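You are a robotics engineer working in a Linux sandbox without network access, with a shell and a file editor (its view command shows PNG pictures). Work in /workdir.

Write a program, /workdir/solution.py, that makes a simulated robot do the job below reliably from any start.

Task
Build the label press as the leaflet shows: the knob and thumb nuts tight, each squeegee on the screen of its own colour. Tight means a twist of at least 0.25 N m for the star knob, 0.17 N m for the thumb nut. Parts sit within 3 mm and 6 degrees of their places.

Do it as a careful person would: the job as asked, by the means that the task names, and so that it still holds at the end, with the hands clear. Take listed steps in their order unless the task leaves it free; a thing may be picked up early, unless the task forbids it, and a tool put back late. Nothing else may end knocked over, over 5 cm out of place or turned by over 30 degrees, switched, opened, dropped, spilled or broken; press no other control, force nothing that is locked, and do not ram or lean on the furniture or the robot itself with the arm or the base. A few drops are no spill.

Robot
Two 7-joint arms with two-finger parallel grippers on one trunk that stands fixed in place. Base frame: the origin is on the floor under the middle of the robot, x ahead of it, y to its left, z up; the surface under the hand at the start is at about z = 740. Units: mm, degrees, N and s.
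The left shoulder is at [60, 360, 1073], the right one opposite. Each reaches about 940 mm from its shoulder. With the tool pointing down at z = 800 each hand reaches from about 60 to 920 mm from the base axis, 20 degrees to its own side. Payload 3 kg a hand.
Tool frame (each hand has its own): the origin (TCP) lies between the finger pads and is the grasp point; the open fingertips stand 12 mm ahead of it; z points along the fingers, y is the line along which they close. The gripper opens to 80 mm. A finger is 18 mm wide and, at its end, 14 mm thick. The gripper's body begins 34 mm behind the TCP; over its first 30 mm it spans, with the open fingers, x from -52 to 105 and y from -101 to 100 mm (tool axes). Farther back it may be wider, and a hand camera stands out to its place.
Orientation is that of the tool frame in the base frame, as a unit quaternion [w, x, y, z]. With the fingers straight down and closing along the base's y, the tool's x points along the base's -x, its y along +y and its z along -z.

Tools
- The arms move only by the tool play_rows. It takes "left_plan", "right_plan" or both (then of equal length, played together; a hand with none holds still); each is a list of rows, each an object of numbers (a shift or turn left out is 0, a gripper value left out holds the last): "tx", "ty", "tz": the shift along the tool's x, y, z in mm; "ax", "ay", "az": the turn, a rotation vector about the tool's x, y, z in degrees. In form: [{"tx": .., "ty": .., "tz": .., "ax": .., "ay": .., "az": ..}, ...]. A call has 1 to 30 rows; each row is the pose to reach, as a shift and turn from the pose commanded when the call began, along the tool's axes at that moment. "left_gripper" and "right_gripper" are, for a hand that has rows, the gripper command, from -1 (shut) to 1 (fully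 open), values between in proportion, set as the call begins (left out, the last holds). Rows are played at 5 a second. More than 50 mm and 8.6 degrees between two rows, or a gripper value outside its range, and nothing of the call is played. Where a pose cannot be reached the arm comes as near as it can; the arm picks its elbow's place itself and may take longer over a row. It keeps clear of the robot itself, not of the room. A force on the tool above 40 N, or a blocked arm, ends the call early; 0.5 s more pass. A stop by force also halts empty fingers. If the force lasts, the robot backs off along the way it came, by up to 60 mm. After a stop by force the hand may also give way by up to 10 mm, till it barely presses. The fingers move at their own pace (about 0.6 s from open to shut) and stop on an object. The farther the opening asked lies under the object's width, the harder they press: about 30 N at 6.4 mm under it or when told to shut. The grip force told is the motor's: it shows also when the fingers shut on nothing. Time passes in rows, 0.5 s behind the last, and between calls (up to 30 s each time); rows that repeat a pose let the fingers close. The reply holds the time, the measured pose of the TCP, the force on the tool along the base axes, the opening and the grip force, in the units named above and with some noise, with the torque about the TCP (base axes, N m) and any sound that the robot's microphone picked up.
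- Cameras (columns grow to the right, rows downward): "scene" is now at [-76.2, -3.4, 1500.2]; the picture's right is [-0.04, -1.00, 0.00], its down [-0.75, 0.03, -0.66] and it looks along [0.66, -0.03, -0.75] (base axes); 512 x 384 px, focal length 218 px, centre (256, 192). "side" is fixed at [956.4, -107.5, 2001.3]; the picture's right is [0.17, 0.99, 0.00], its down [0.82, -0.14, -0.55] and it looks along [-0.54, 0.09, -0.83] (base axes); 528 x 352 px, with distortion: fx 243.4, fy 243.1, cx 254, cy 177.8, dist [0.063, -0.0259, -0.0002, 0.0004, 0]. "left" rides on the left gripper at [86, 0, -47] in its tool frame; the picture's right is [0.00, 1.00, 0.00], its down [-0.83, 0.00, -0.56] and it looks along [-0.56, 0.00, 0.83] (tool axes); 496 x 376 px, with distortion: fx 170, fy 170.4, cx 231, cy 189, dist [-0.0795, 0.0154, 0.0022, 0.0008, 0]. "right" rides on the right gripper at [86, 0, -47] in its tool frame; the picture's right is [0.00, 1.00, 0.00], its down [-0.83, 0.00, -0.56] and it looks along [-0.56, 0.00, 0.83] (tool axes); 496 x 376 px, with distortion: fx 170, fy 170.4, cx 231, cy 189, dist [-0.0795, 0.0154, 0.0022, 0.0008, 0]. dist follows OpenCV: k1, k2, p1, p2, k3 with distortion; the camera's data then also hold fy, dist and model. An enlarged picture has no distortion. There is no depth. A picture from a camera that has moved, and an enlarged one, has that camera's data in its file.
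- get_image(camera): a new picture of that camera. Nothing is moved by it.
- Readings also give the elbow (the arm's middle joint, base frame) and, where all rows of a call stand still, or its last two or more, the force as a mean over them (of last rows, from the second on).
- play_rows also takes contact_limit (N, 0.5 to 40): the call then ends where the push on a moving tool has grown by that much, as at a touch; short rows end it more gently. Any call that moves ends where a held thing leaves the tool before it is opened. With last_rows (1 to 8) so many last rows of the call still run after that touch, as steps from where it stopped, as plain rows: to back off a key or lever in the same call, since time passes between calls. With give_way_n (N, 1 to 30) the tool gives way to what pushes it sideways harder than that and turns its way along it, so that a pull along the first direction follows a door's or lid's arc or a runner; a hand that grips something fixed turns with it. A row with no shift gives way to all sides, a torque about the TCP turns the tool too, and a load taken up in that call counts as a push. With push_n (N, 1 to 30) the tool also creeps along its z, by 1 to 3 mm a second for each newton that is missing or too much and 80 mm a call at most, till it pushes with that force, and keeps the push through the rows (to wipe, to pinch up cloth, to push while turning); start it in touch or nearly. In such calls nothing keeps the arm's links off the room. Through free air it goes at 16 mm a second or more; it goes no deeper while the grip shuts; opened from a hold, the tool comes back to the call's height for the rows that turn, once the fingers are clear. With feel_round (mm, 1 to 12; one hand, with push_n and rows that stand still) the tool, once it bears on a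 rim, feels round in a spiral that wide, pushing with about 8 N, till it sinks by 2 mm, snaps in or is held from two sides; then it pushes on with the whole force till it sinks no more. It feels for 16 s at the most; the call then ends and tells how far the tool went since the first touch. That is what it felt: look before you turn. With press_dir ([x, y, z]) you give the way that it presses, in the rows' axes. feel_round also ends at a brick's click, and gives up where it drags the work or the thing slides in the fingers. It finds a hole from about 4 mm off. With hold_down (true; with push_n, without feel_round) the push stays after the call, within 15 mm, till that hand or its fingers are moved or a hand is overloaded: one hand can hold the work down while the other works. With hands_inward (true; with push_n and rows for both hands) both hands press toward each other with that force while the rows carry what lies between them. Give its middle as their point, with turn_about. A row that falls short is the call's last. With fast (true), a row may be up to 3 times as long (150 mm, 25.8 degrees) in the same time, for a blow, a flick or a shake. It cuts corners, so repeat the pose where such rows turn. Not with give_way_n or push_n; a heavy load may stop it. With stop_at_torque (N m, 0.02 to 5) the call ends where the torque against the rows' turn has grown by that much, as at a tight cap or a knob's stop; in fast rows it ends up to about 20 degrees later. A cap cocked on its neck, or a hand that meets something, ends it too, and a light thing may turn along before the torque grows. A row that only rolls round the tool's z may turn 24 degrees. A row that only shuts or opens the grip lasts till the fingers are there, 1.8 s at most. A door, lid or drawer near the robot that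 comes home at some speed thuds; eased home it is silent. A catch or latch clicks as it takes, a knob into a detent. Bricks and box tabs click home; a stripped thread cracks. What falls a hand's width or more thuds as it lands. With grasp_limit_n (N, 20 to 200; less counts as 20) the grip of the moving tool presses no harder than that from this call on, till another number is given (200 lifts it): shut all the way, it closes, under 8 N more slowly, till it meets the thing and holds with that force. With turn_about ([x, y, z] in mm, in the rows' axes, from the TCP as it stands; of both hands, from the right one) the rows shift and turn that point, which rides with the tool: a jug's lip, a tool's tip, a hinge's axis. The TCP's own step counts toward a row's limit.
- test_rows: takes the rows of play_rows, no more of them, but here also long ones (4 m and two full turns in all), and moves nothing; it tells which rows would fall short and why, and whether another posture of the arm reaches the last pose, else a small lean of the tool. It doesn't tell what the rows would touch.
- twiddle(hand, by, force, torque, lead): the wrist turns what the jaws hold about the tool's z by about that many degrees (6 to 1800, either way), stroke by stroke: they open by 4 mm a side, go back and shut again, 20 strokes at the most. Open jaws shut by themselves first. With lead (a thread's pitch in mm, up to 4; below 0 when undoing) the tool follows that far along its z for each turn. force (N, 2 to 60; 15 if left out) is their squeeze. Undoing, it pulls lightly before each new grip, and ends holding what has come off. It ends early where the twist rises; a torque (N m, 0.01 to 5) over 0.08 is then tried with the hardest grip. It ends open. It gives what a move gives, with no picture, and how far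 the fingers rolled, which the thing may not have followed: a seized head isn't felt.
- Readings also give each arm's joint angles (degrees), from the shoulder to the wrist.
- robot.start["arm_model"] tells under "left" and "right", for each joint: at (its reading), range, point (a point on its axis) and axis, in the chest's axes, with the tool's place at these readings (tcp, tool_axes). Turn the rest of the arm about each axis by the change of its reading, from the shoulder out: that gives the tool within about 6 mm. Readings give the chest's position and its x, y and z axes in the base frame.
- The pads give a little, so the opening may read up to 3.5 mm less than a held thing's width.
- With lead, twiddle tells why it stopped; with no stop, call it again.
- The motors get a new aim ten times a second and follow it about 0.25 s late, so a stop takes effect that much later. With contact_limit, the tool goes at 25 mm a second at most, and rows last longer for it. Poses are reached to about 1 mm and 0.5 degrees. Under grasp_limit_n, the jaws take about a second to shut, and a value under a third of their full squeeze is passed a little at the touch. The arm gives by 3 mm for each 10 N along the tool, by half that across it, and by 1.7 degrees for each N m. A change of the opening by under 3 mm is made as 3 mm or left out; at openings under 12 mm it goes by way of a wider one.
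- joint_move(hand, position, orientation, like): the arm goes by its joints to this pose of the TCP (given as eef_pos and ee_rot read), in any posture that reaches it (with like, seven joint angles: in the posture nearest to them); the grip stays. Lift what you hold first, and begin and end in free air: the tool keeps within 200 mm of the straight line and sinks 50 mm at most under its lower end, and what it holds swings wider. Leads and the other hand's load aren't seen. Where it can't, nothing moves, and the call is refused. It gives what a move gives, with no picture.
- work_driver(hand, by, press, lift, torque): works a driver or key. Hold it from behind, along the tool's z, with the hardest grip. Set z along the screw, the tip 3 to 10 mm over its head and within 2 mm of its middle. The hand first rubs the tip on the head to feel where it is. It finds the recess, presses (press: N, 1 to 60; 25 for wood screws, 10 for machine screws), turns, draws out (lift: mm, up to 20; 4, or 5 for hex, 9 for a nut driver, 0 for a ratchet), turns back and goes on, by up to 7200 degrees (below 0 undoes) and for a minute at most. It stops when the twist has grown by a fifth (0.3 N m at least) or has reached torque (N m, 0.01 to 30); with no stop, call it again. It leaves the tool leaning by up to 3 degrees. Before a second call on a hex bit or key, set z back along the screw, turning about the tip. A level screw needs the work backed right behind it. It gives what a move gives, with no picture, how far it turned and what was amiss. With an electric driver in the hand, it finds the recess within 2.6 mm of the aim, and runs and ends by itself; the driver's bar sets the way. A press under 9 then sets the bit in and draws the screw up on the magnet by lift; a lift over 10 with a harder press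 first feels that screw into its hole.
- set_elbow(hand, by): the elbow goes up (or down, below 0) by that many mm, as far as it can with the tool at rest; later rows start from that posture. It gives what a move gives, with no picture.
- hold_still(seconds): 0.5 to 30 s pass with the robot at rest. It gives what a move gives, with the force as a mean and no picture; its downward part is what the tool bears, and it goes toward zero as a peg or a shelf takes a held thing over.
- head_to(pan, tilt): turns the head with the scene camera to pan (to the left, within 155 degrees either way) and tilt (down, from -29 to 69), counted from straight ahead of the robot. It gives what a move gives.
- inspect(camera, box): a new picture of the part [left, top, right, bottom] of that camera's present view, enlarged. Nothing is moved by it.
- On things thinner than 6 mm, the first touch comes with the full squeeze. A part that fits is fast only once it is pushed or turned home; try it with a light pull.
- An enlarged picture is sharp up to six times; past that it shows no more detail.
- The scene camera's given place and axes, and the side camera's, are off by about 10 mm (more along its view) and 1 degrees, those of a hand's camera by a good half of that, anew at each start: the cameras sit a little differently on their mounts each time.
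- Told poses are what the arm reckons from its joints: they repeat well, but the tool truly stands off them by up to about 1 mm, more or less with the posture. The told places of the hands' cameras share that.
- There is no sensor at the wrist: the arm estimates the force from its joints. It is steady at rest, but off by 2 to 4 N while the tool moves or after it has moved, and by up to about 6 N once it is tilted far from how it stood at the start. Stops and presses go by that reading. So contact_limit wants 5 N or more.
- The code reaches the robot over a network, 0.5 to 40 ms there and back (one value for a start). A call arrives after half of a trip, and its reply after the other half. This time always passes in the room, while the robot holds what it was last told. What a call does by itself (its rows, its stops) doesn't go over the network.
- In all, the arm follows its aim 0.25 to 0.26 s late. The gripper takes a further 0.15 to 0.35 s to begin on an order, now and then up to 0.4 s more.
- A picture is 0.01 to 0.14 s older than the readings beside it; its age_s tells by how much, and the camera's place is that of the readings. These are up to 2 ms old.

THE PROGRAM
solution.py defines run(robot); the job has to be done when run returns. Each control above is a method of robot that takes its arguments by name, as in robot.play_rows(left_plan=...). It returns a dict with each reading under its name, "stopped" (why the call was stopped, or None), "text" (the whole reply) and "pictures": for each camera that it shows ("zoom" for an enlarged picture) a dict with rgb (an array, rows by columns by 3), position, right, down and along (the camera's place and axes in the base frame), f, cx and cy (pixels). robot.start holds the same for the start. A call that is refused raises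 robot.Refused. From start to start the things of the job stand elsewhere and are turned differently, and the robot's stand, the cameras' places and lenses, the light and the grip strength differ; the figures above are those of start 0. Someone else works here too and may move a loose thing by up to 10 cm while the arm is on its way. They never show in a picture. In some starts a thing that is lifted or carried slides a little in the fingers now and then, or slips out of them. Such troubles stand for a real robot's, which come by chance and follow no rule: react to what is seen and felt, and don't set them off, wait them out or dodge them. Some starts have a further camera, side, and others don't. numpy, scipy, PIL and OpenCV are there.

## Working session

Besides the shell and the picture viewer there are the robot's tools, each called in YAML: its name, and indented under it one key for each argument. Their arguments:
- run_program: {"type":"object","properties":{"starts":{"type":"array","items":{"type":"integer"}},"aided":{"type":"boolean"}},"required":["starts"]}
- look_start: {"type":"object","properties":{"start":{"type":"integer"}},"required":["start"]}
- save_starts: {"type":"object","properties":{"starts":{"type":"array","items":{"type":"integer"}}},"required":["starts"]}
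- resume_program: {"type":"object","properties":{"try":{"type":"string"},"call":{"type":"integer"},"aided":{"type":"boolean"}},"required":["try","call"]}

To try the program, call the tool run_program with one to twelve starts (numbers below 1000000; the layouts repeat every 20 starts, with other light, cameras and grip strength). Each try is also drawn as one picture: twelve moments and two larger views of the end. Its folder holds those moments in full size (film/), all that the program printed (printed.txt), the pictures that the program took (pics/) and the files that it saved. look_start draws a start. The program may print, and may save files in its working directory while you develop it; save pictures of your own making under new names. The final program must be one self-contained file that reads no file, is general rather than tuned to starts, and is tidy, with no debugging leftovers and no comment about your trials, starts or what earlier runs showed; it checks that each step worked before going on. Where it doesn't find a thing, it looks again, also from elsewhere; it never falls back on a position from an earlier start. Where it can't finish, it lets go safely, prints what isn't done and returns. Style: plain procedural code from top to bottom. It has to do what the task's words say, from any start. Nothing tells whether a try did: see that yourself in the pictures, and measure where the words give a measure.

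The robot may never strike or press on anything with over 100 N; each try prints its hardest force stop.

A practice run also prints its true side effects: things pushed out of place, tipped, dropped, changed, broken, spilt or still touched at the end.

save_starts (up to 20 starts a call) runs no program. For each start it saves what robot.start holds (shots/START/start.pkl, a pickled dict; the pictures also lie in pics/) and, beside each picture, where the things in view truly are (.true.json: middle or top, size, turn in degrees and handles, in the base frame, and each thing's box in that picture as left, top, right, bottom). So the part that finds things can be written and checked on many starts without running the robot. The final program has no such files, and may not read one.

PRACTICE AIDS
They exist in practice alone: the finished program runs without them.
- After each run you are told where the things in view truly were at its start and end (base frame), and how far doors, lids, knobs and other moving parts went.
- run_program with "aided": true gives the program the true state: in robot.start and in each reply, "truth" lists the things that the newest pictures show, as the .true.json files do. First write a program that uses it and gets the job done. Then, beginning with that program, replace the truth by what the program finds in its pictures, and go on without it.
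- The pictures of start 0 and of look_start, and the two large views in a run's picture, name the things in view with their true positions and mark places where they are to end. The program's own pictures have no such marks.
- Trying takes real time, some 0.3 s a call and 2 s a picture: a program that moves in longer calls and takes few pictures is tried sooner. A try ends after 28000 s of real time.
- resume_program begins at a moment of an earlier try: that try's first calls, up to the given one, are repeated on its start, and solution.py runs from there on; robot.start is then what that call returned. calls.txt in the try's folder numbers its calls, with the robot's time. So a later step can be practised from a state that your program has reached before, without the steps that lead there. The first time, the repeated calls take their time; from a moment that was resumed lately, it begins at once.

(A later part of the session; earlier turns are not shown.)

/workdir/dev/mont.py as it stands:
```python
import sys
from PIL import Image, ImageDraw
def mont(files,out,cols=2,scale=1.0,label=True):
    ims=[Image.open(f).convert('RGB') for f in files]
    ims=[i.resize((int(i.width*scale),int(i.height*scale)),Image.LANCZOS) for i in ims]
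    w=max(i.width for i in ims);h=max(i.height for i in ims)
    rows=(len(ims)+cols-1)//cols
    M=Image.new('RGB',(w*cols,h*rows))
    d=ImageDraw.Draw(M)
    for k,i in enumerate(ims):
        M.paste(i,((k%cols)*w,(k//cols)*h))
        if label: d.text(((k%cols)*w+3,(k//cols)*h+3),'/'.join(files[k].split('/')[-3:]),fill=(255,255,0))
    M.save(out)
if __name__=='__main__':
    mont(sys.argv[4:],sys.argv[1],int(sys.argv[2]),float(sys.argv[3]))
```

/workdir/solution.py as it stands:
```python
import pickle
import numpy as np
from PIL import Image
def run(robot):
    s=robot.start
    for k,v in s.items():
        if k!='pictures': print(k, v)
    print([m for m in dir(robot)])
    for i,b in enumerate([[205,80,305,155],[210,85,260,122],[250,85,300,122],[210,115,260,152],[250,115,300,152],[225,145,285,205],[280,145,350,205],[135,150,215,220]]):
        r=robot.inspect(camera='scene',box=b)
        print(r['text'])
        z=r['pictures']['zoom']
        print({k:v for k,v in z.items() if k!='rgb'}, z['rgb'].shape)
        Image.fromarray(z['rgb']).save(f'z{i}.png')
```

View /workdir/dev/m.png

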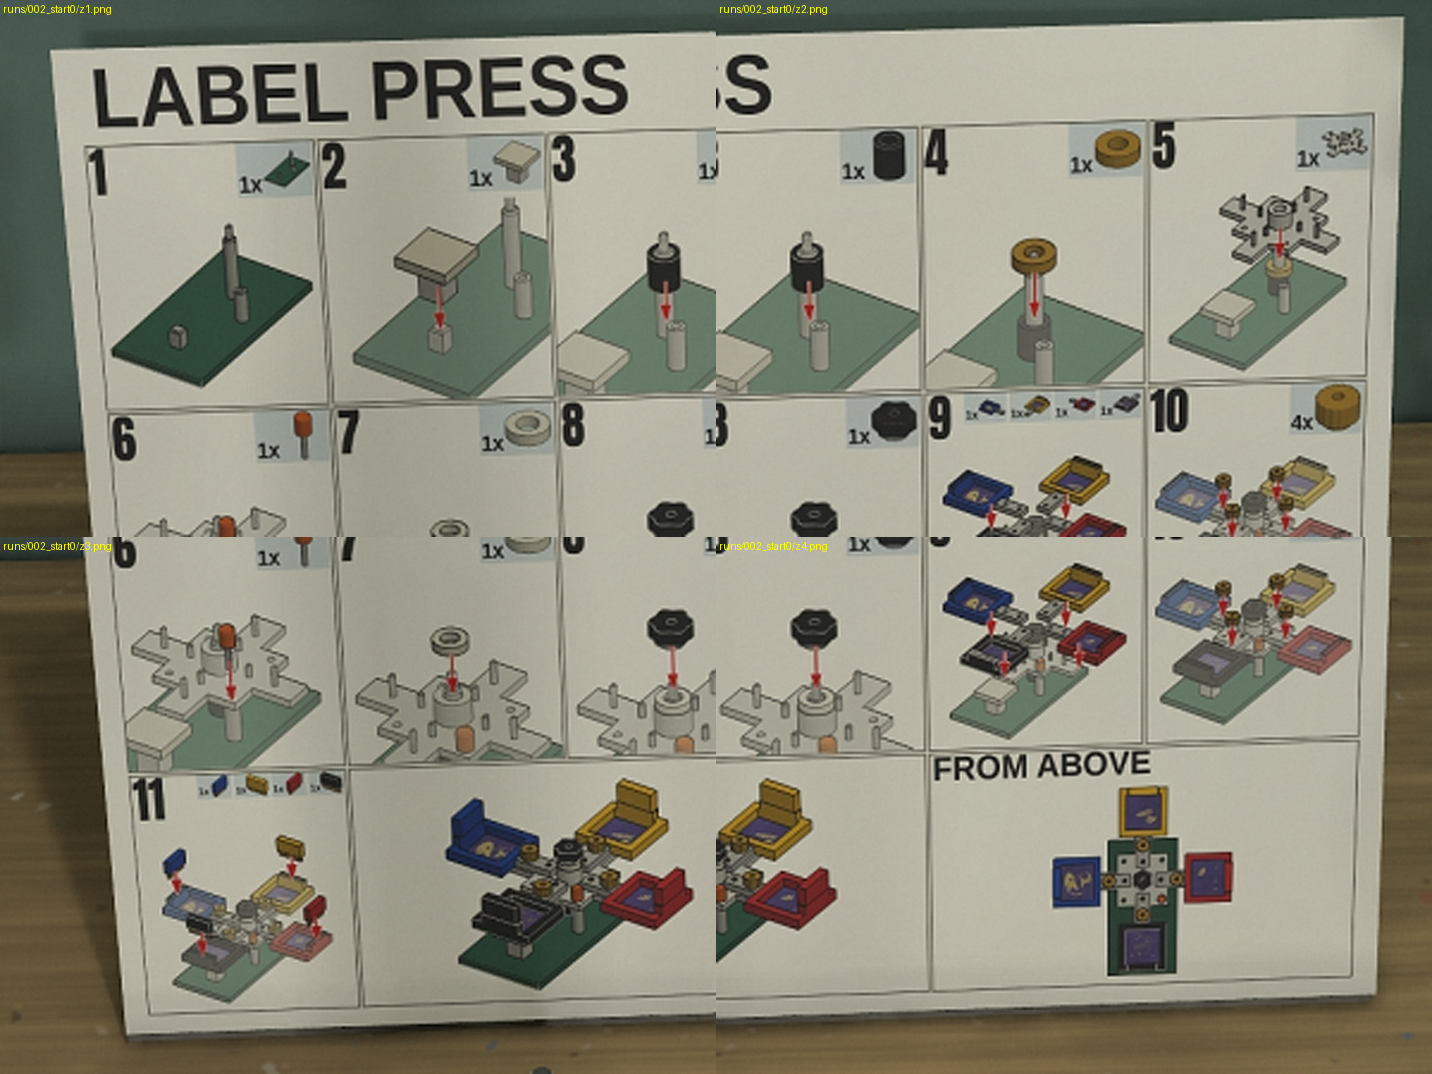

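View /workdir/dev/m2.png

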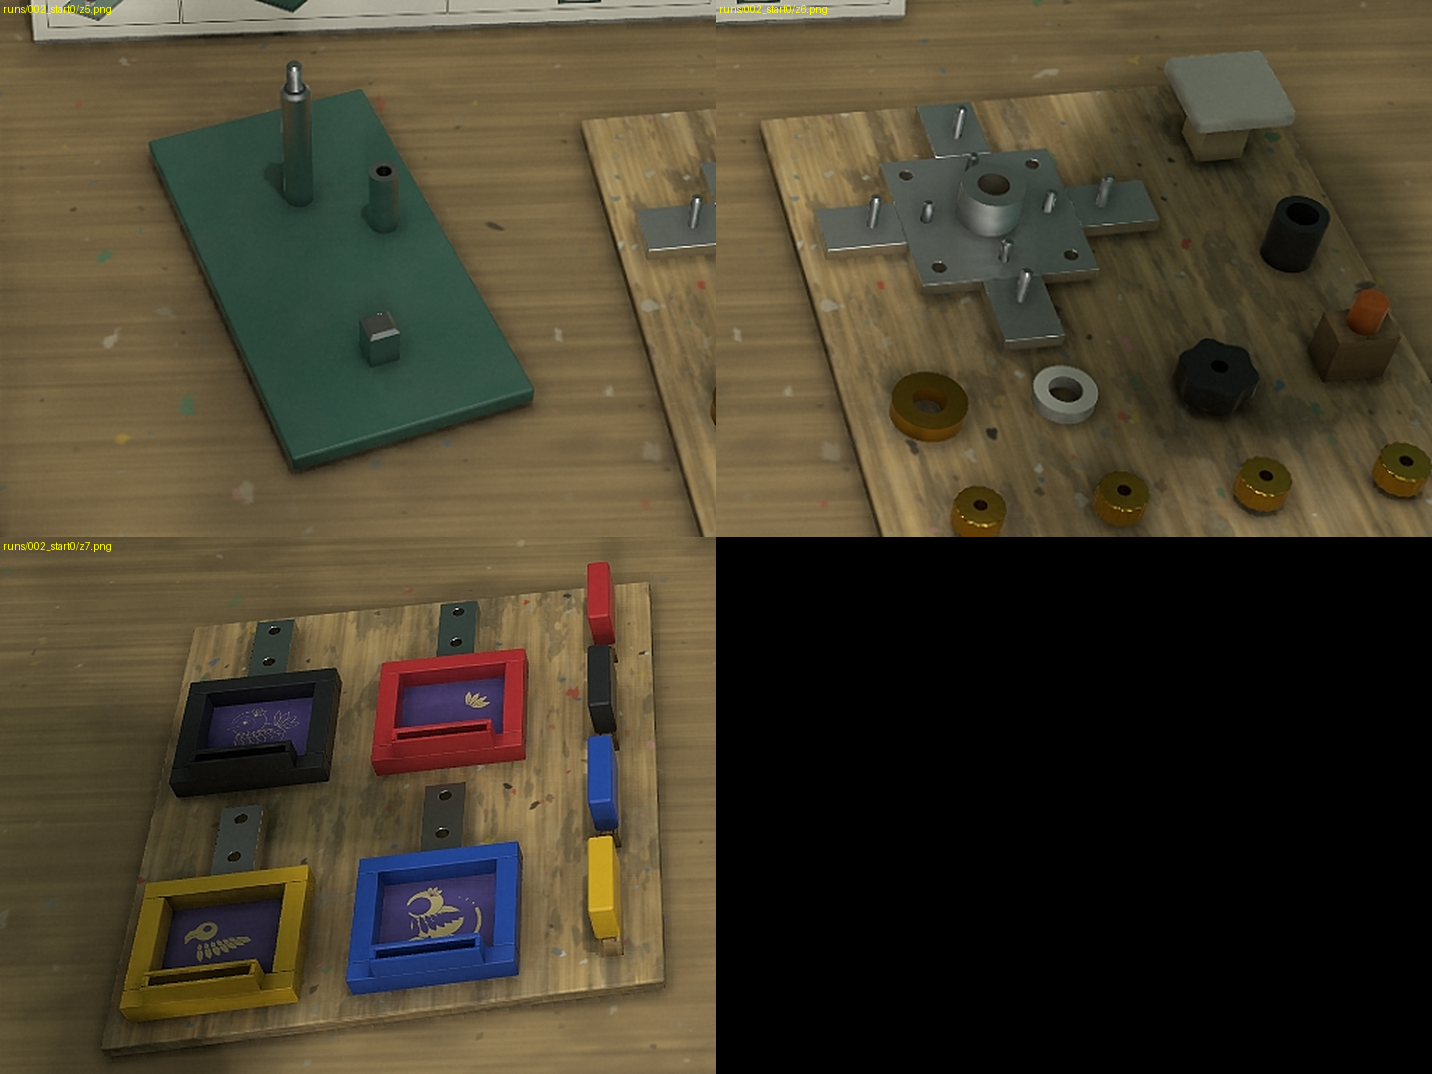

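View /workdir/dev/all.png

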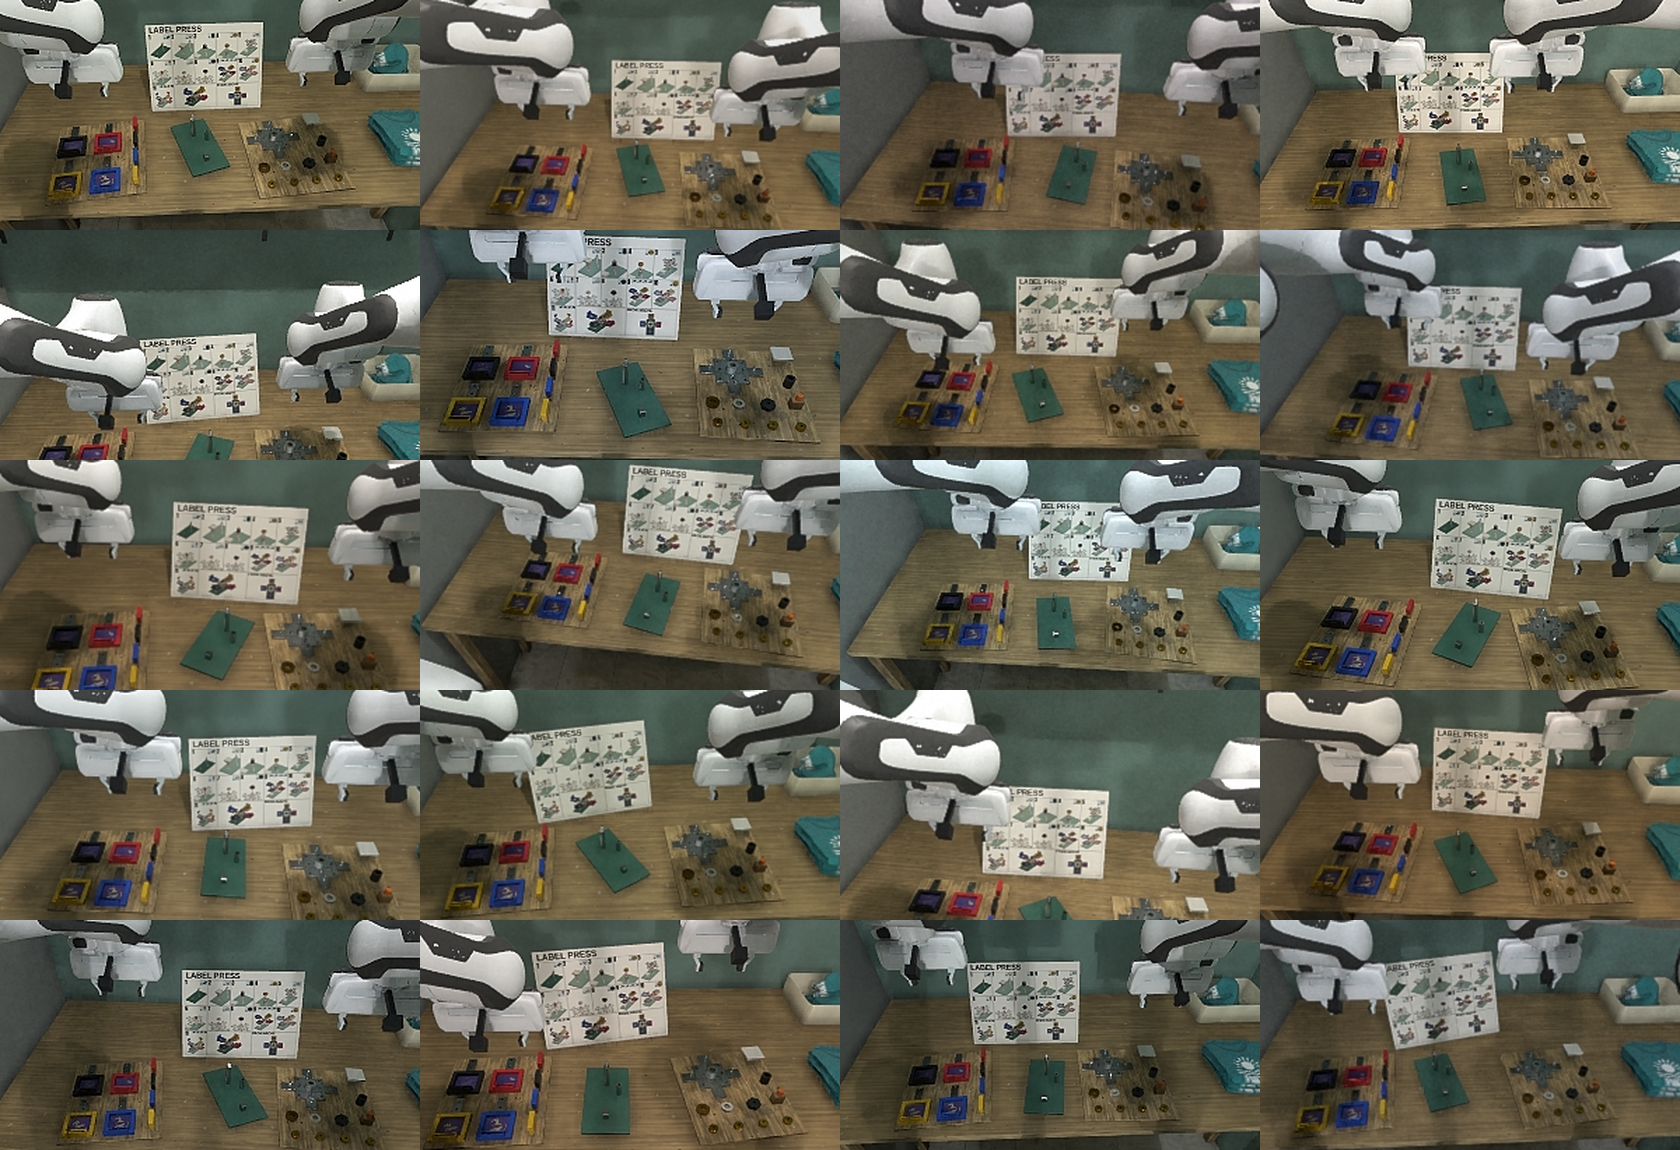

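```bash
cd /workdir; python3 - <<'E'
import json,glob,numpy as np
T={}
for s in range(20):
    d={}
    for f in glob.glob(f'shots/{s}/pics/*.true.json'):
        for t in json.load(open(f))['things']: d[t['name']]=t
    T[s]=d
names=sorted({n for d in T.values() for n in d})
print(names)
for s,d in T.items():
    print(s,*[(n[:9],d[n]['centre'],d[n]['yaw']) for n in ['press base','cross hub','red label screen'] if n in d])
def rel(d,a,b):
    y=np.radians(d[b]['yaw']);v=np.array(d[a]['centre'])-d[b]['centre']
    return [np.cos(y)*v[0]+np.sin(y)*v[1],-np.sin(y)*v[0]+np.cos(y)*v[1],v[2],d[a]['yaw']-d[b]['yaw']]
for n in names:
    ref='red label screen' if ('screen' in n or 'squeegee' in n) else 'cross hub'
    R=np.array([rel(d,n,ref) for d in T.values() if n in d])
    print(n,len(R),R.mean(0).round(1),R.std(0).round(1),[d[n]['size'] for d in T.values() if n in d][0], {k for d in T.values() if n in d for k in d[n]})
E
```

```text
['black label screen', 'black label squeegee', 'blue label screen', 'blue label squeegee', 'brass ring', 'cross hub', 'label platen', 'lock pin', 'press base', 'red label screen', 'red label squeegee', 'spacer tube', 'star knob', 'white collar', 'yellow label screen', 'yellow label squeegee']
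0 ('press bas', [660.0, -7.0, 793.0], -72.0) ('cross hub', [677.0, -267.0, 764.0], -85.0) ('red label', [706.0, 306.0, 762.0], -84.0)
1 ('press bas', [674.0, -4.0, 793.0], -75.0) ('cross hub', [672.0, -261.0, 764.0], -90.0) ('red label', [693.0, 305.0, 762.0], -91.0)
2 ('press bas', [657.0, -10.0, 793.0], -99.0) ('cross hub', [681.0, -254.0, 764.0], -95.0) ('red label', [710.0, 334.0, 762.0], -83.0)
3 ('press bas', [604.0, 9.0, 793.0], -83.0) ('cross hub', [688.0, -276.0, 764.0], -92.0) ('red label', [723.0, 332.0, 762.0], -90.0)
4 ('press bas', [633.0, -28.0, 793.0], -110.0) ('cross hub', [679.0, -303.0, 764.0], -94.0) ('red label', [701.0, 332.0, 762.0], -88.0)
5 ('press bas', [586.0, -14.0, 793.0], -70.0) ('cross hub', [689.0, -306.0, 764.0], -93.0) ('red label', [714.0, 309.0, 762.0], -89.0)
6 ('press bas', [621.0, 47.0, 793.0], -72.0) ('cross hub', [671.0, -290.0, 764.0], -89.0) ('red label', [698.0, 331.0, 762.0], -94.0)
7 ('press bas', [663.0, 3.0, 793.0], -74.0) ('cross hub', [685.0, -265.0, 764.0], -88.0) ('red label', [699.0, 311.0, 762.0], -92.0)
8 ('press bas', [657.0, -36.0, 793.0], -115.0) ('cross hub', [690.0, -282.0, 764.0], -89.0) ('red label', [697.0, 302.0, 762.0], -85.0)
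9 ('press bas', [593.0, -15.0, 793.0], -103.0) ('cross hub', [683.0, -289.0, 764.0], -94.0) ('red label', [713.0, 297.0, 762.0], -92.0)
10 ('press bas', [583.0, 9.0, 793.0], -84.0) ('cross hub', [684.0, -294.0, 764.0], -96.0) ('red label', [689.0, 302.0, 762.0], -87.0)
11 ('press bas', [646.0, -4.0, 793.0], -113.0) ('cross hub', [671.0, -254.0, 764.0], -83.0) ('red label', [699.0, 288.0, 762.0], -97.0)
12 ('press bas', [652.0, -12.0, 793.0], -91.0) ('cross hub', [662.0, -304.0, 764.0], -90.0) ('red label', [710.0, 308.0, 762.0], -89.0)
13 ('press bas', [643.0, 2.0, 793.0], -59.0) ('cross hub', [689.0, -290.0, 764.0], -88.0) ('red label', [703.0, 314.0, 762.0], -86.0)
14 ('press bas', [612.0, 17.0, 793.0], -58.0) ('cross hub', [680.0, -262.0, 764.0], -88.0) ('red label', [702.0, 302.0, 762.0], -89.0)
15 ('press bas', [602.0, 25.0, 793.0], -65.0) ('cross hub', [674.0, -277.0, 764.0], -86.0) ('red label', [687.0, 309.0, 762.0], -95.0)
16 ('press bas', [652.0, -45.0, 793.0], -67.0) ('cross hub', [689.0, -295.0, 764.0], -93.0) ('red label', [697.0, 321.0, 762.0], -82.0)
17 ('press bas', [593.0, 23.0, 793.0], -91.0) ('cross hub', [675.0, -297.0, 764.0], -83.0) ('red label', [689.0, 322.0, 762.0], -88.0)
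18 ('press bas', [600.0, -22.0, 793.0], -95.0) ('cross hub', [678.0, -252.0, 764.0], -91.0) ('red label', [696.0, 299.0, 762.0], -85.0)
19 ('press bas', [645.0, 44.0, 793.0], -74.0) ('cross hub', [679.0, -295.0, 764.0], -85.0) ('red label', [697.0, 328.0, 762.0], -85.0)
black label screen 20 [-1.18e+02 -1.00e-01  0.00e+00  0.00e+00] [0.2 0.7 0.  0. ] [90.0, 144.0, 27.0] {'size', 'name', 'box', 'tilt', 'yaw', 'centre', 'foot_top_z'}
black label squeegee 20 [ 96.1 -43.    7.   90. ] [0.4 0.8 0.  0. ] [54.0, 14.0, 38.0] {'size', 'name', 'box', 'tilt', 'yaw', 'centre', 'foot_top_z'}
blue label screen 20 [   0.3 -166.     0.     0. ] [0.9 0.4 0.  0. ] [90.0, 144.0, 27.0] {'size', 'name', 'box', 'tilt', 'yaw', 'centre', 'foot_top_z'}
blue label squeegee 20 [  96.3 -122.9    7.    90. ] [0.7 0.6 0.  0. ] [54.0, 14.0, 38.0] {'size', 'name', 'box', 'tilt', 'yaw', 'centre', 'foot_top_z'}
brass ring 20 [ -65. -128.  -10.    0.] [0.9 0.6 0.  0. ] [38.0, 38.0, 10.0] {'size', 'name', 'box', 'tilt', 'yaw', 'centre', 'foot_top_z'}
cross hub 20 [0. 0. 0. 0.] [0. 0. 0. 0.] [184.0, 184.0, 30.0] {'size', 'name', 'box', 'tilt', 'yaw', 'centre', 'foot_top_z'}
label platen 20 [144.9  47.    7.    0. ] [0.4 0.7 0.  0. ] [56.0, 56.0, 44.0] {'size', 'name', 'box', 'tilt', 'yaw', 'centre', 'foot_top_z'}
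lock pin 20 [ 155. -123.   10.    0.] [0.7 0.9 0.  0. ] [16.0, 16.0, 46.0] {'size', 'name', 'box', 'tilt', 'yaw', 'centre', 'foot_top_z'}
press base 20 [-278.9  -48.4   29.     6.1] [30.7 40.5  0.  17.1] [130.0, 250.0, 106.0] {'size', 'name', 'box', 'tilt', 'yaw', 'centre', 'foot_top_z'}
red label screen 20 [0. 0. 0. 0.] [0. 0. 0. 0.] [90.0, 144.0, 27.0] {'size', 'name', 'box', 'tilt', 'yaw', 'centre', 'foot_top_z'}
red label squeegee 20 [96.  37.1  7.  90. ] [0.5 0.7 0.  0. ] [54.0, 14.0, 38.0] {'size', 'name', 'box', 'tilt', 'yaw', 'centre', 'foot_top_z'}
spacer tube 20 [154.9 -43.    0.    0. ] [0.6 0.8 0.  0. ] [28.0, 28.0, 30.0] {'size', 'name', 'box', 'tilt', 'yaw', 'centre', 'foot_top_z'}
star knob 20 [  79.9 -133.    -5.     0. ] [0.9 0.6 0.  0. ] [38.0, 38.0, 20.0] {'size', 'name', 'box', 'tilt', 'yaw', 'centre', 'foot_top_z'}
white collar 20 [   4.8 -128.   -11.     0. ] [0.8 0.2 0.  0. ] [32.0, 32.0, 8.0] {'size', 'name', 'box', 'tilt', 'yaw', 'centre', 'foot_top_z'}
yellow label screen 20 [-117.8 -166.3    0.     0. ] [1.  0.6 0.  0. ] [90.0, 144.0, 27.0] {'size', 'name', 'box', 'tilt', 'yaw', 'centre', 'foot_top_z'}
yellow label squeegee 20 [  96.3 -202.8    7.    90. ] [1.  0.6 0.  0. ] [54.0, 14.0, 38.0] {'size', 'name', 'box', 'tilt', 'yaw', 'centre', 'foot_top_z'}
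```

look_start:
  start: 8

```text
clock: 0.0
left_eef_pos: [633.5, 265.9, 1063.1]
left_ee_rot: [0.0, 0.0, 1.0, 0.0]
left_wrist_force: [0.0, 0.0, 0.0]
left_torque: [0.0, 0.0, 0.0]
left_gripper_width: 80.1
left_finger_force: 0.0
left_joint angles: [5.7, 6.1, 3.7, 112.0, -0.4, 61.9, 9.6]
left_elbow: [173.9, 343.1, 1377.9]
right_eef_pos: [566.1, -348.3, 1061.0]
right_ee_rot: [0.001, -0.001, 1.0, 0.0]
right_wrist_force: [0.0, 0.0, 0.0]
right_torque: [0.0, 0.0, 0.0]
right_gripper_width: 80.1
right_finger_force: 0.2
right_joint angles: [1.0, -6.4, 0.4, 127.6, 0.0, 58.7, 1.2]
right_elbow: [107.0, -359.1, 1396.0]
chest position: [0.0, -0.1, 1073.1]
chest axes: [[1.0, -0.0002, 0.0], [0.0002, 1.0, 0.0], [0.0, 0.0, 1.0]]
head pan, tilt: [1.3, 45.0]
pictures: runs/003_start8/pics/000_scene.png, runs/003_start8/pics/000_right.png, runs/003_start8/pics/000_left.png, runs/003_start8/pics/000_side.png
```

```bash
cd /workdir; python3 dev/mont.py dev/m.png 2 1.6 runs/003_start8/pics/000_*.png
```

```text
(no output)
```

View /workdir/dev/m.png

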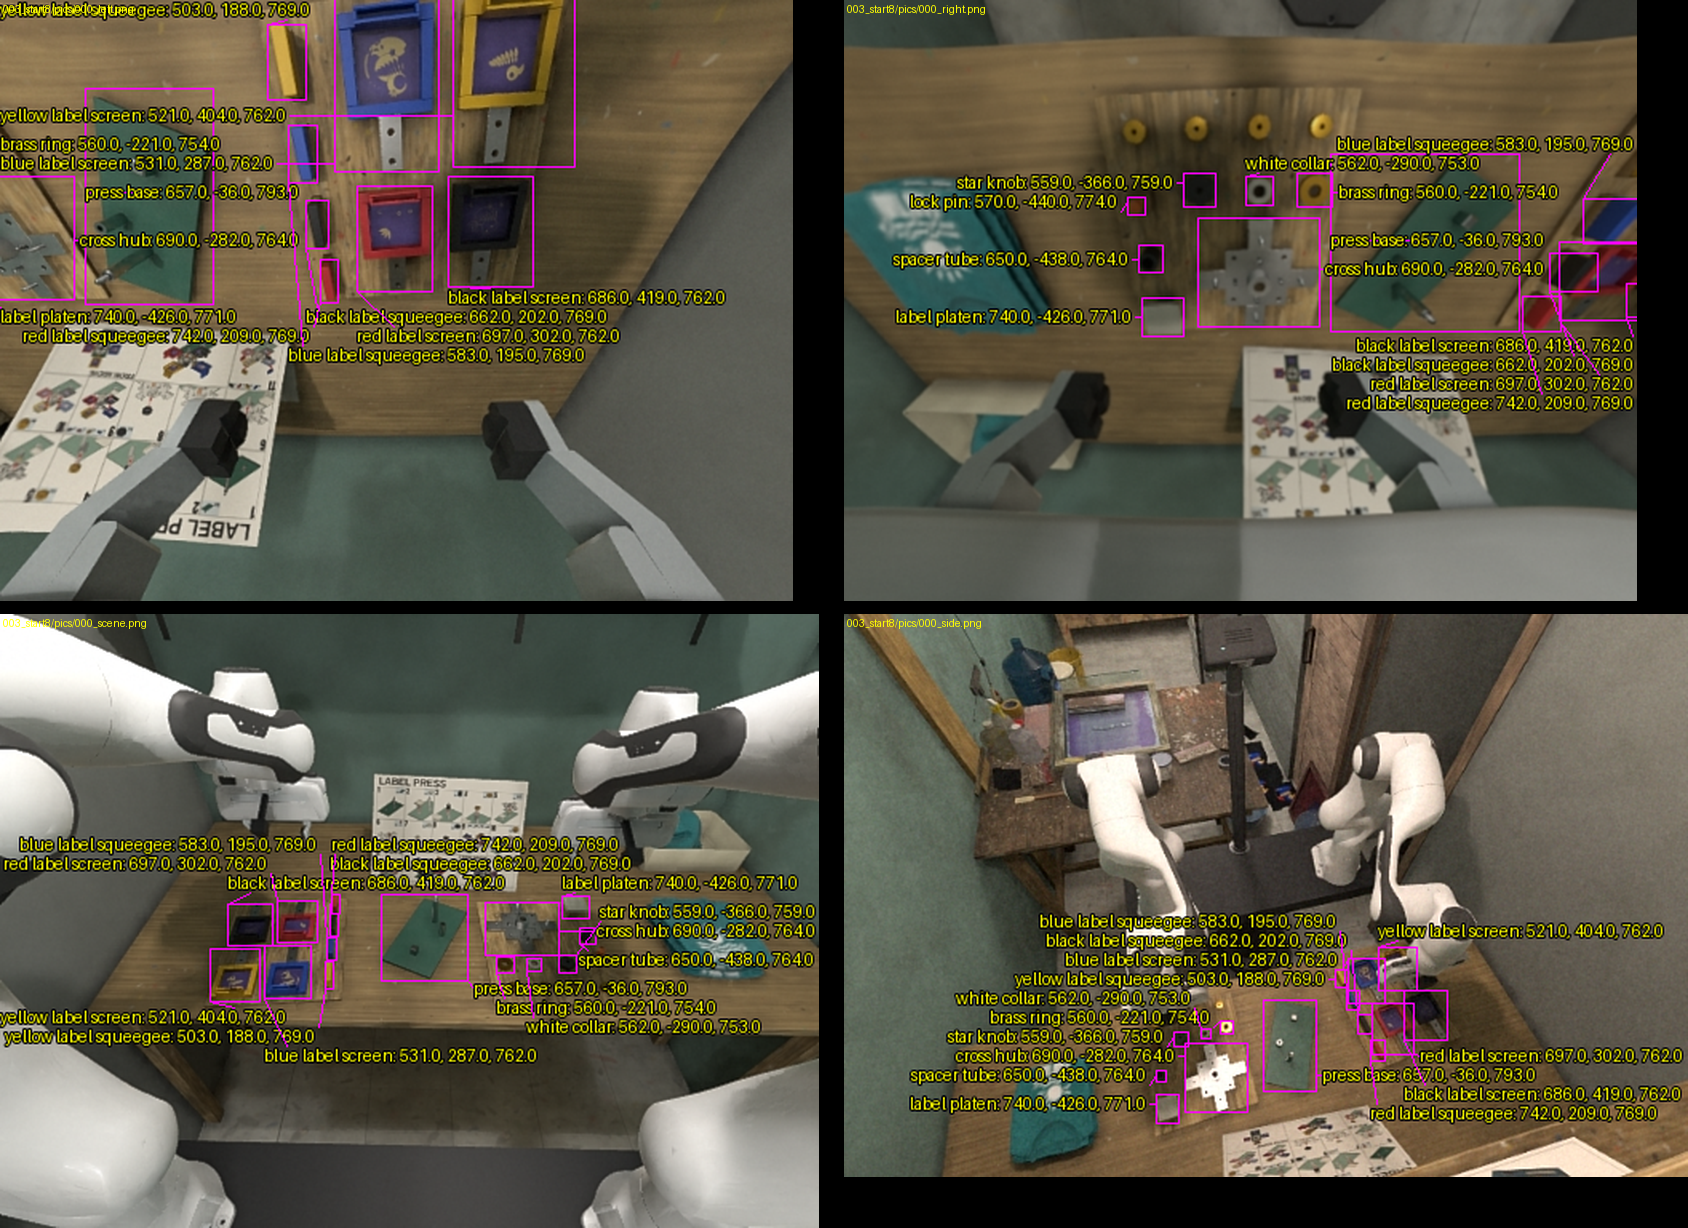

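```bash
cd /workdir; cat > dev/explib.py <<'E'
import pickle
import numpy as np
from scipy.spatial.transform import Rotation as Rot
from PIL import Image
S={}
LOG=[]
def rz(a): return Rot.from_euler('z',a,degrees=True).as_matrix()
def down(yaw,tilt=0,roll=0): return rz(yaw)@Rot.from_euler('yx',[-tilt,roll],degrees=True).as_matrix()@np.diag([-1.,1,-1])
def pose(h,r=None):
    r=r or S['last']
    q=r[h+'_ee_rot']
    return np.array(r[h+'_eef_pos'],float),Rot.from_quat([q[1],q[2],q[3],q[0]]).as_matrix()
def call(name,**k):
    r=getattr(S['robot'],name)(**k)
    if 'left_eef_pos' in r: S['last']=r
    if r.get('stopped'): print('STOP',name,r['stopped'])
    return r
def init(robot):
    S['robot']=robot;S['last']=robot.start
def move(h,p,R,grip=None,step=40,astep=8,hold=0,**k):
    for it in range(5):
        p0,R0=pose(h)
        d=R0.T@(np.array(p)-p0);rv=Rot.from_matrix(R0.T@R).as_rotvec(degrees=True)
        n=int(max(1,np.ceil(np.linalg.norm(d)/step),np.ceil(np.linalg.norm(rv)/astep)))
        rows=[dict(zip(['tx','ty','tz','ax','ay','az'],map(float,np.r_[d,rv]*(i+1)/n))) for i in range(min(n,28))]
        rows+=[rows[-1]]*hold
        a={h+'_plan':rows}
        if grip is not None:a[h+'_gripper']=grip/40-1
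        r=call('play_rows',**a,**k)
        if n<=28:break
    p1,R1=pose(h)
    print(h,'move err',(p1-p).round(2),Rot.from_matrix(R1@R.T).as_rotvec(degrees=True).round(2),'F',r[h+'_wrist_force'],'w',r[h+'_gripper_width'],'q',r[h+'_joint angles'],r['clock'])
    return r
CAMP=np.array([86.,0,-47])
def campose(h):
    p,R=pose(h)
    a=np.radians(34.2)
    C=np.array([[0,-np.cos(a),-np.sin(a)],[1,0,0],[0,-np.sin(a),np.cos(a)]])
    return p+R@CAMP,R@C
def snap(h,P=None,rad=None,tag='',box=None):
    if P is None and box is None:
        r=call('get_image',camera=h);z=r['pictures'][h]
    else:
        if box is None:
            c,C=campose(h);v=C.T@(np.array(P)-c);x,y=v[:2]/v[2];r2=x*x+y*y;k=1-0.0795*r2+0.0154*r2*r2
            u,w=231+170*x*k,189+170*y*k;s=max(170*rad/v[2],31)
            box=[u-s*1.32,w-s,u+s*1.32,w+s]
            box=[int(round(b)) for b in box]
            box=[max(box[0],0),max(box[1],0),min(box[2],496),min(box[3],376)]
        r=call('inspect',camera=h,box=box);z=r['pictures']['zoom']
    LOG.append(dict(h=h,tag=tag,pic=z,pose=pose(h) if h in('left','right') else None,box=box,state={k:v for k,v in S['last'].items() if k not in('pictures','text')}))
    Image.fromarray(z['rgb']).save(f'v{len(LOG)-1:03d}_{tag}.png')
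    return r
def aim(h,P,dist,yaw,tilt=0,elev=20,**k):
    R=down(yaw,tilt);e=np.radians(elev)
    ray=R@np.array([-np.sin(e),0,np.cos(e)])
    return move(h,np.array(P)-ray*dist-R@CAMP,R,**k)
def dump(): pickle.dump(LOG,open('log.pkl','wb'))
def truth(r=None):
    r=r or S['robot'].start
    return {t['name']:t for t in r['truth']}
E
cat > dev/e1.py <<'E'
def run(robot):
    init(robot)
    T=truth()
    b=np.array(T['press base']['centre']);hub=np.array(T['cross hub']['centre'])
    move('left',[450,350,1050],down(0))
    h='right'
    r=snap(h,tag='full');print(r.keys(),r['text'])
    r=snap(h,box=[130,215,370,376],tag='fingers');print(r.keys(),r['text'])
    P=np.array([hub[0],hub[1],757])
    for yaw,tilt,elev,d in [(0,0,10,230),(0,0,35,240),(60,0,25,220),(120,0,25,220),(180,0,20,220),(-70,0,25,220),(0,25,30,230),(30,-20,20,220)]:
        aim(h,P,d,yaw,tilt,elev) if yaw!=-70 else (aim(h,P,d,60,tilt,elev),aim(h,P,d,yaw,tilt,elev))
        snap(h,tag='full');snap(h,P,100,'hub');snap(h,P,55,'hubz')
    P=np.array([b[0],b[1],780])
    for yaw,tilt,elev,d in [(0,0,10,230),(0,0,35,260),(60,0,25,240),(120,0,25,240),(-50,0,25,240),(30,30,30,260)]:
        if yaw==-50: aim(h,P,d,30,tilt,elev)
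        aim(h,P,d,yaw,tilt,elev)
        snap(h,tag='full');snap(h,P,125,'base');snap(h,P+[45,5,20],60,'basez')
    dump()
E
cat dev/explib.py dev/e1.py > solution.py
```

```text
(no output)
```

run_program:
  starts: [0]
  aided: true

```text
start 0: the program ran to its end; ended at 43 s after 61 calls; force stops 0; side effects: none; picture: runs/004_start0/film.png
truly, at the start (base frame, mm): press base middle [660.0, -7.0, 793.0], turned -72.0 degrees; label platen middle [737.0, -408.0, 771.0], turned -85.0 degrees; spacer tube middle [648.0, -425.0, 764.0], turned -85.0 degrees; brass ring middle [544.0, -213.0, 754.0], turned -85.0 degrees; white collar middle [550.0, -283.0, 753.0], turned -85.0 degrees; cross hub middle [677.0, -267.0, 764.0], turned -85.0 degrees; lock pin middle [568.0, -432.0, 774.0], turned -85.0 degrees; black label screen middle [693.0, 423.0, 762.0], turned -84.0 degrees; black label squeegee middle [674.0, 206.0, 769.0], turned 6.0 degrees; red label screen middle [706.0, 306.0, 762.0], turned -84.0 degrees; red label squeegee middle [753.0, 215.0, 769.0], turned 6.0 degrees; yellow label screen middle [528.0, 405.0, 762.0], turned -84.0 degrees; yellow label squeegee middle [515.0, 188.0, 769.0], turned 6.0 degrees; blue label screen middle [541.0, 288.0, 762.0], turned -84.0 degrees; blue label squeegee middle [594.0, 197.0, 769.0], turned 6.0 degrees; star knob middle [552.0, -358.0, 759.0], turned -85.0 degrees
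truly, at the end (base frame, mm): press base middle [660.0, -7.0, 793.0], turned -72.0 degrees; label platen middle [737.0, -408.0, 771.0], turned -85.0 degrees; spacer tube middle [648.0, -425.0, 764.0], turned -85.0 degrees; brass ring middle [544.0, -213.0, 754.0], turned -85.0 degrees; white collar middle [550.0, -283.0, 753.0], turned -85.0 degrees; cross hub middle [677.0, -267.0, 764.0], turned -85.0 degrees; black label screen middle [693.0, 423.0, 762.0], turned -84.0 degrees; black label squeegee middle [674.0, 206.0, 769.0], turned 6.0 degrees; red label screen middle [706.0, 306.0, 762.0], turned -84.0 degrees; red label squeegee middle [753.0, 215.0, 769.0], turned 6.0 degrees; yellow label screen middle [528.0, 405.0, 762.0], turned -84.0 degrees; yellow label squeegee middle [515.0, 188.0, 769.0], turned 6.0 degrees; blue label screen middle [541.0, 288.0, 762.0], turned -84.0 degrees; blue label squeegee middle [594.0, 197.0, 769.0], turned 6.0 degrees; star knob middle [552.0, -358.0, 759.0], turned -85.0 degrees; thumb nut middle [473.0, -224.0, 757.0], turned -85.0 degrees
left move err [ 0.3  0.5 -0.1] [-0.11 -0.11 -0.11] F [0.6, 0.6, 1.1] w 80.0 q [2.1, -26.4, -0.8, 148.8, -0.3, 57.5, 1.5] 1.4
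dict_keys(['stopped', 'text', 'taken', 'truth', 'pictures']) taken
dict_keys(['stopped', 'text', '1.88 times; it has an f, cx and cy of its own', 'truth', 'pictures']) 1.88 times; it has an f, cx and cy of its own
right move err [-0.06  0.3   0.49] [-0.23  0.23  0.  ] F [-1.0, 0.4, -0.3] w 80.0 q [5.6, 29.2, 2.9, 97.7, -2.0, 53.4, 9.2] 3.1
right move err [-0.14 -0.3  -0.9 ] [ 0.46 -0.46  0.  ] F [0.5, 0.1, -1.7] w 80.0 q [5.8, 17.0, 3.5, 122.7, -1.2, 39.7, 10.1] 4.6
right move err [-0.01 -0.06  0.01] [-0.17  0.3   0.1 ] F [-0.9, -0.3, 0.2] w 80.0 q [-2.9, 24.2, 11.7, 111.1, -6.8, 45.7, -47.6] 7.0
right move err [-0.09  0.34  0.31] [ 0.04 -0.16  0.1 ] F [-2.1, 1.4, 0.2] w 80.0 q [-12.0, 26.2, 21.5, 109.7, -12.8, 46.3, -103.8] 9.5
right move err [ 0.46 -0.3  -0.33] [-0.11  0.   -0.11] F [0.0, 0.7, -0.5] w 80.0 q [-21.6, 25.7, 32.2, 112.2, -18.5, 47.2, -159.1] 12.0
right move err [-0.01 -0.36  0.51] [-0.2  -0.11 -0.41] F [-0.5, -1.7, 0.3] w 80.0 q [-3.2, 23.9, 12.0, 111.5, -7.0, 45.1, -46.9] 15.8
right move err [ 0.09  0.04 -0.79] [ 0.25 -0.04 -0.05] F [-1.6, 0.2, -1.0] w 80.0 q [17.0, 24.2, -8.3, 110.8, 5.1, 45.1, 75.9] 19.8
right move err [0.2  0.3  1.13] [-0.26  0.29  0.65] F [0.5, -1.5, -0.2] w 80.0 q [20.4, 13.4, -14.9, 143.5, -32.4, -1.3, 38.5] 22.6
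right move err [-0.27 -0.87 -0.62] [ 0.29 -0.37 -0.25] F [0.2, 0.5, -1.3] w 80.0 q [4.0, 47.7, 12.2, 69.9, -14.3, 82.5, -11.7] 25.0
right move err [ 0.04 -0.4   0.89] [ 0.    0.11 -0.34] F [-0.7, 1.2, -0.2] w 80.0 q [19.9, 40.8, 12.2, 75.7, -8.7, 64.5, 33.2] 27.1
right move err [-0.97 -1.2   0.12] [-0.23 -0.23  0.34] F [-0.6, 1.1, -0.6] w 80.0 q [20.5, 24.3, 14.1, 105.1, -7.8, 51.4, 37.9] 28.5
right move err [ 1.01  0.36 -0.81] [0.22 0.53 0.1 ] F [0.0, 1.0, -0.1] w 80.0 q [9.8, 33.0, 24.0, 92.8, -14.6, 57.7, -21.9] 31.0
right move err [0.19 0.36 0.49] [-0.06 -0.1   0.25] F [-0.3, -1.2, -0.6] w 80.0 q [3.0, 37.4, 32.9, 89.0, -22.4, 60.3, -78.4] 33.5
right move err [ 0.56  0.51 -0.01] [ 0.14 -0.08 -0.82] F [1.9, 0.0, -0.5] w 80.0 q [15.5, 31.2, 17.8, 94.2, -10.9, 56.2, 7.7] 36.7
right move err [-0.78 -1.22 -0.91] [-0.1   0.05  0.2 ] F [0.2, -0.2, 0.9] w 80.0 q [28.1, 32.2, 4.3, 90.9, -2.9, 57.1, 83.2] 39.3
right move err [0.15 0.79 1.5 ] [-0.21 -0.09  0.43] F [-0.6, -0.5, 0.4] w 80.0 q [21.2, 13.8, 3.2, 139.3, -36.7, -3.7, 30.9] 42.3
```

```bash
cd /workdir; d=$(ls -d runs/*|tail -1); echo $d; cat $d/printed.txt | cut -c1-250; ls $d | tr '\n' ' '; head -5 $d/calls.txt | cut -c1-200
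```

```text
runs/004_start0
left move err [ 0.3  0.5 -0.1] [-0.11 -0.11 -0.11] F [0.6, 0.6, 1.1] w 80.0 q [2.1, -26.4, -0.8, 148.8, -0.3, 57.5, 1.5] 1.4
dict_keys(['stopped', 'text', 'taken', 'truth', 'pictures']) taken
dict_keys(['stopped', 'text', '1.88 times; it has an f, cx and cy of its own', 'truth', 'pictures']) 1.88 times; it has an f, cx and cy of its own
right move err [-0.06  0.3   0.49] [-0.23  0.23  0.  ] F [-1.0, 0.4, -0.3] w 80.0 q [5.6, 29.2, 2.9, 97.7, -2.0, 53.4, 9.2] 3.1
right move err [-0.14 -0.3  -0.9 ] [ 0.46 -0.46  0.  ] F [0.5, 0.1, -1.7] w 80.0 q [5.8, 17.0, 3.5, 122.7, -1.2, 39.7, 10.1] 4.6
right move err [-0.01 -0.06  0.01] [-0.17  0.3   0.1 ] F [-0.9, -0.3, 0.2] w 80.0 q [-2.9, 24.2, 11.7, 111.1, -6.8, 45.7, -47.6] 7.0
right move err [-0.09  0.34  0.31] [ 0.04 -0.16  0.1 ] F [-2.1, 1.4, 0.2] w 80.0 q [-12.0, 26.2, 21.5, 109.7, -12.8, 46.3, -103.8] 9.5
right move err [ 0.46 -0.3  -0.33] [-0.11  0.   -0.11] F [0.0, 0.7, -0.5] w 80.0 q [-21.6, 25.7, 32.2, 112.2, -18.5, 47.2, -159.1] 12.0
right move err [-0.01 -0.36  0.51] [-0.2  -0.11 -0.41] F [-0.5, -1.7, 0.3] w 80.0 q [-3.2, 23.9, 12.0, 111.5, -7.0, 45.1, -46.9] 15.8
right move err [ 0.09  0.04 -0.79] [ 0.25 -0.04 -0.05] F [-1.6, 0.2, -1.0] w 80.0 q [17.0, 24.2, -8.3, 110.8, 5.1, 45.1, 75.9] 19.8
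right move err [0.2  0.3  1.13] [-0.26  0.29  0.65] F [0.5, -1.5, -0.2] w 80.0 q [20.4, 13.4, -14.9, 143.5, -32.4, -1.3, 38.5] 22.6
right move err [-0.27 -0.87 -0.62] [ 0.29 -0.37 -0.25] F [0.2, 0.5, -1.3] w 80.0 q [4.0, 47.7, 12.2, 69.9, -14.3, 82.5, -11.7] 25.0
right move err [ 0.04 -0.4   0.89] [ 0.    0.11 -0.34] F [-0.7, 1.2, -0.2] w 80.0 q [19.9, 40.8, 12.2, 75.7, -8.7, 64.5, 33.2] 27.1
right move err [-0.97 -1.2   0.12] [-0.23 -0.23  0.34] F [-0.6, 1.1, -0.6] w 80.0 q [20.5, 24.3, 14.1, 105.1, -7.8, 51.4, 37.9] 28.5
right move err [ 1.01  0.36 -0.81] [0.22 0.53 0.1 ] F [0.0, 1.0, -0.1] w 80.0 q [9.8, 33.0, 24.0, 92.8, -14.6, 57.7, -21.9] 31.0
right move err [0.19 0.36 0.49] [-0.06 -0.1   0.25] F [-0.3, -1.2, -0.6] w 80.0 q [3.0, 37.4, 32.9, 89.0, -22.4, 60.3, -78.4] 33.5
right move err [ 0.56  0.51 -0.01] [ 0.14 -0.08 -0.82] F [1.9, 0.0, -0.5] w 80.0 q [15.5, 31.2, 17.8, 94.2, -10.9, 56.2, 7.7] 36.7
right move err [-0.78 -1.22 -0.91] [-0.1   0.05  0.2 ] F [0.2, -0.2, 0.9] w 80.0 q [28.1, 32.2, 4.3, 90.9, -2.9, 57.1, 83.2] 39.3
right move err [0.15 0.79 1.5 ] [-0.21 -0.09  0.43] F [-0.6, -0.5, 0.4] w 80.0 q [21.2, 13.8, 3.2, 139.3, -36.7, -3.7, 30.9] 42.3
calls.txt film film.png log.pkl pics printed.txt solution.py v000_full.png v001_fingers.png v002_full.png v003_hub.png v004_hubz.png v005_full.png v006_hub.png v007_hubz.png v008_full.png v009_hub.png v010_hubz.png v011_full.png v012_hub.png v013_hubz.png v014_full.png v015_hub.png v016_hubz.png v017_full.png v018_hub.png v019_hubz.png v020_full.png v021_hub.png v022_hubz.png v023_full.png v024_hub.png v025_hubz.png v026_full.png v027_base.png v028_basez.png v029_full.png v030_base.png v031_basez.png v032_full.png v033_base.png v034_basez.png v035_full.png v036_base.png v037_basez.png v038_full.png v039_base.png v040_basez.png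 v041_full.png v042_base.png v043_basez.png 1 1.4 s play_rows
2 1.4 s get_image
3 1.5 s inspect
4 3.1 s play_rows
5 3.1 s get_image
```

```bash
cd /workdir/runs/004_start0; python3 ../../dev/mont.py ../../dev/m.png 3 1.1 v001_fingers.png v002_full.png v003_hub.png v004_hubz.png v007_hubz.png v021_hub.png v027_base.png v031_basez.png v043_basez.png
```

```text
(no output)
```

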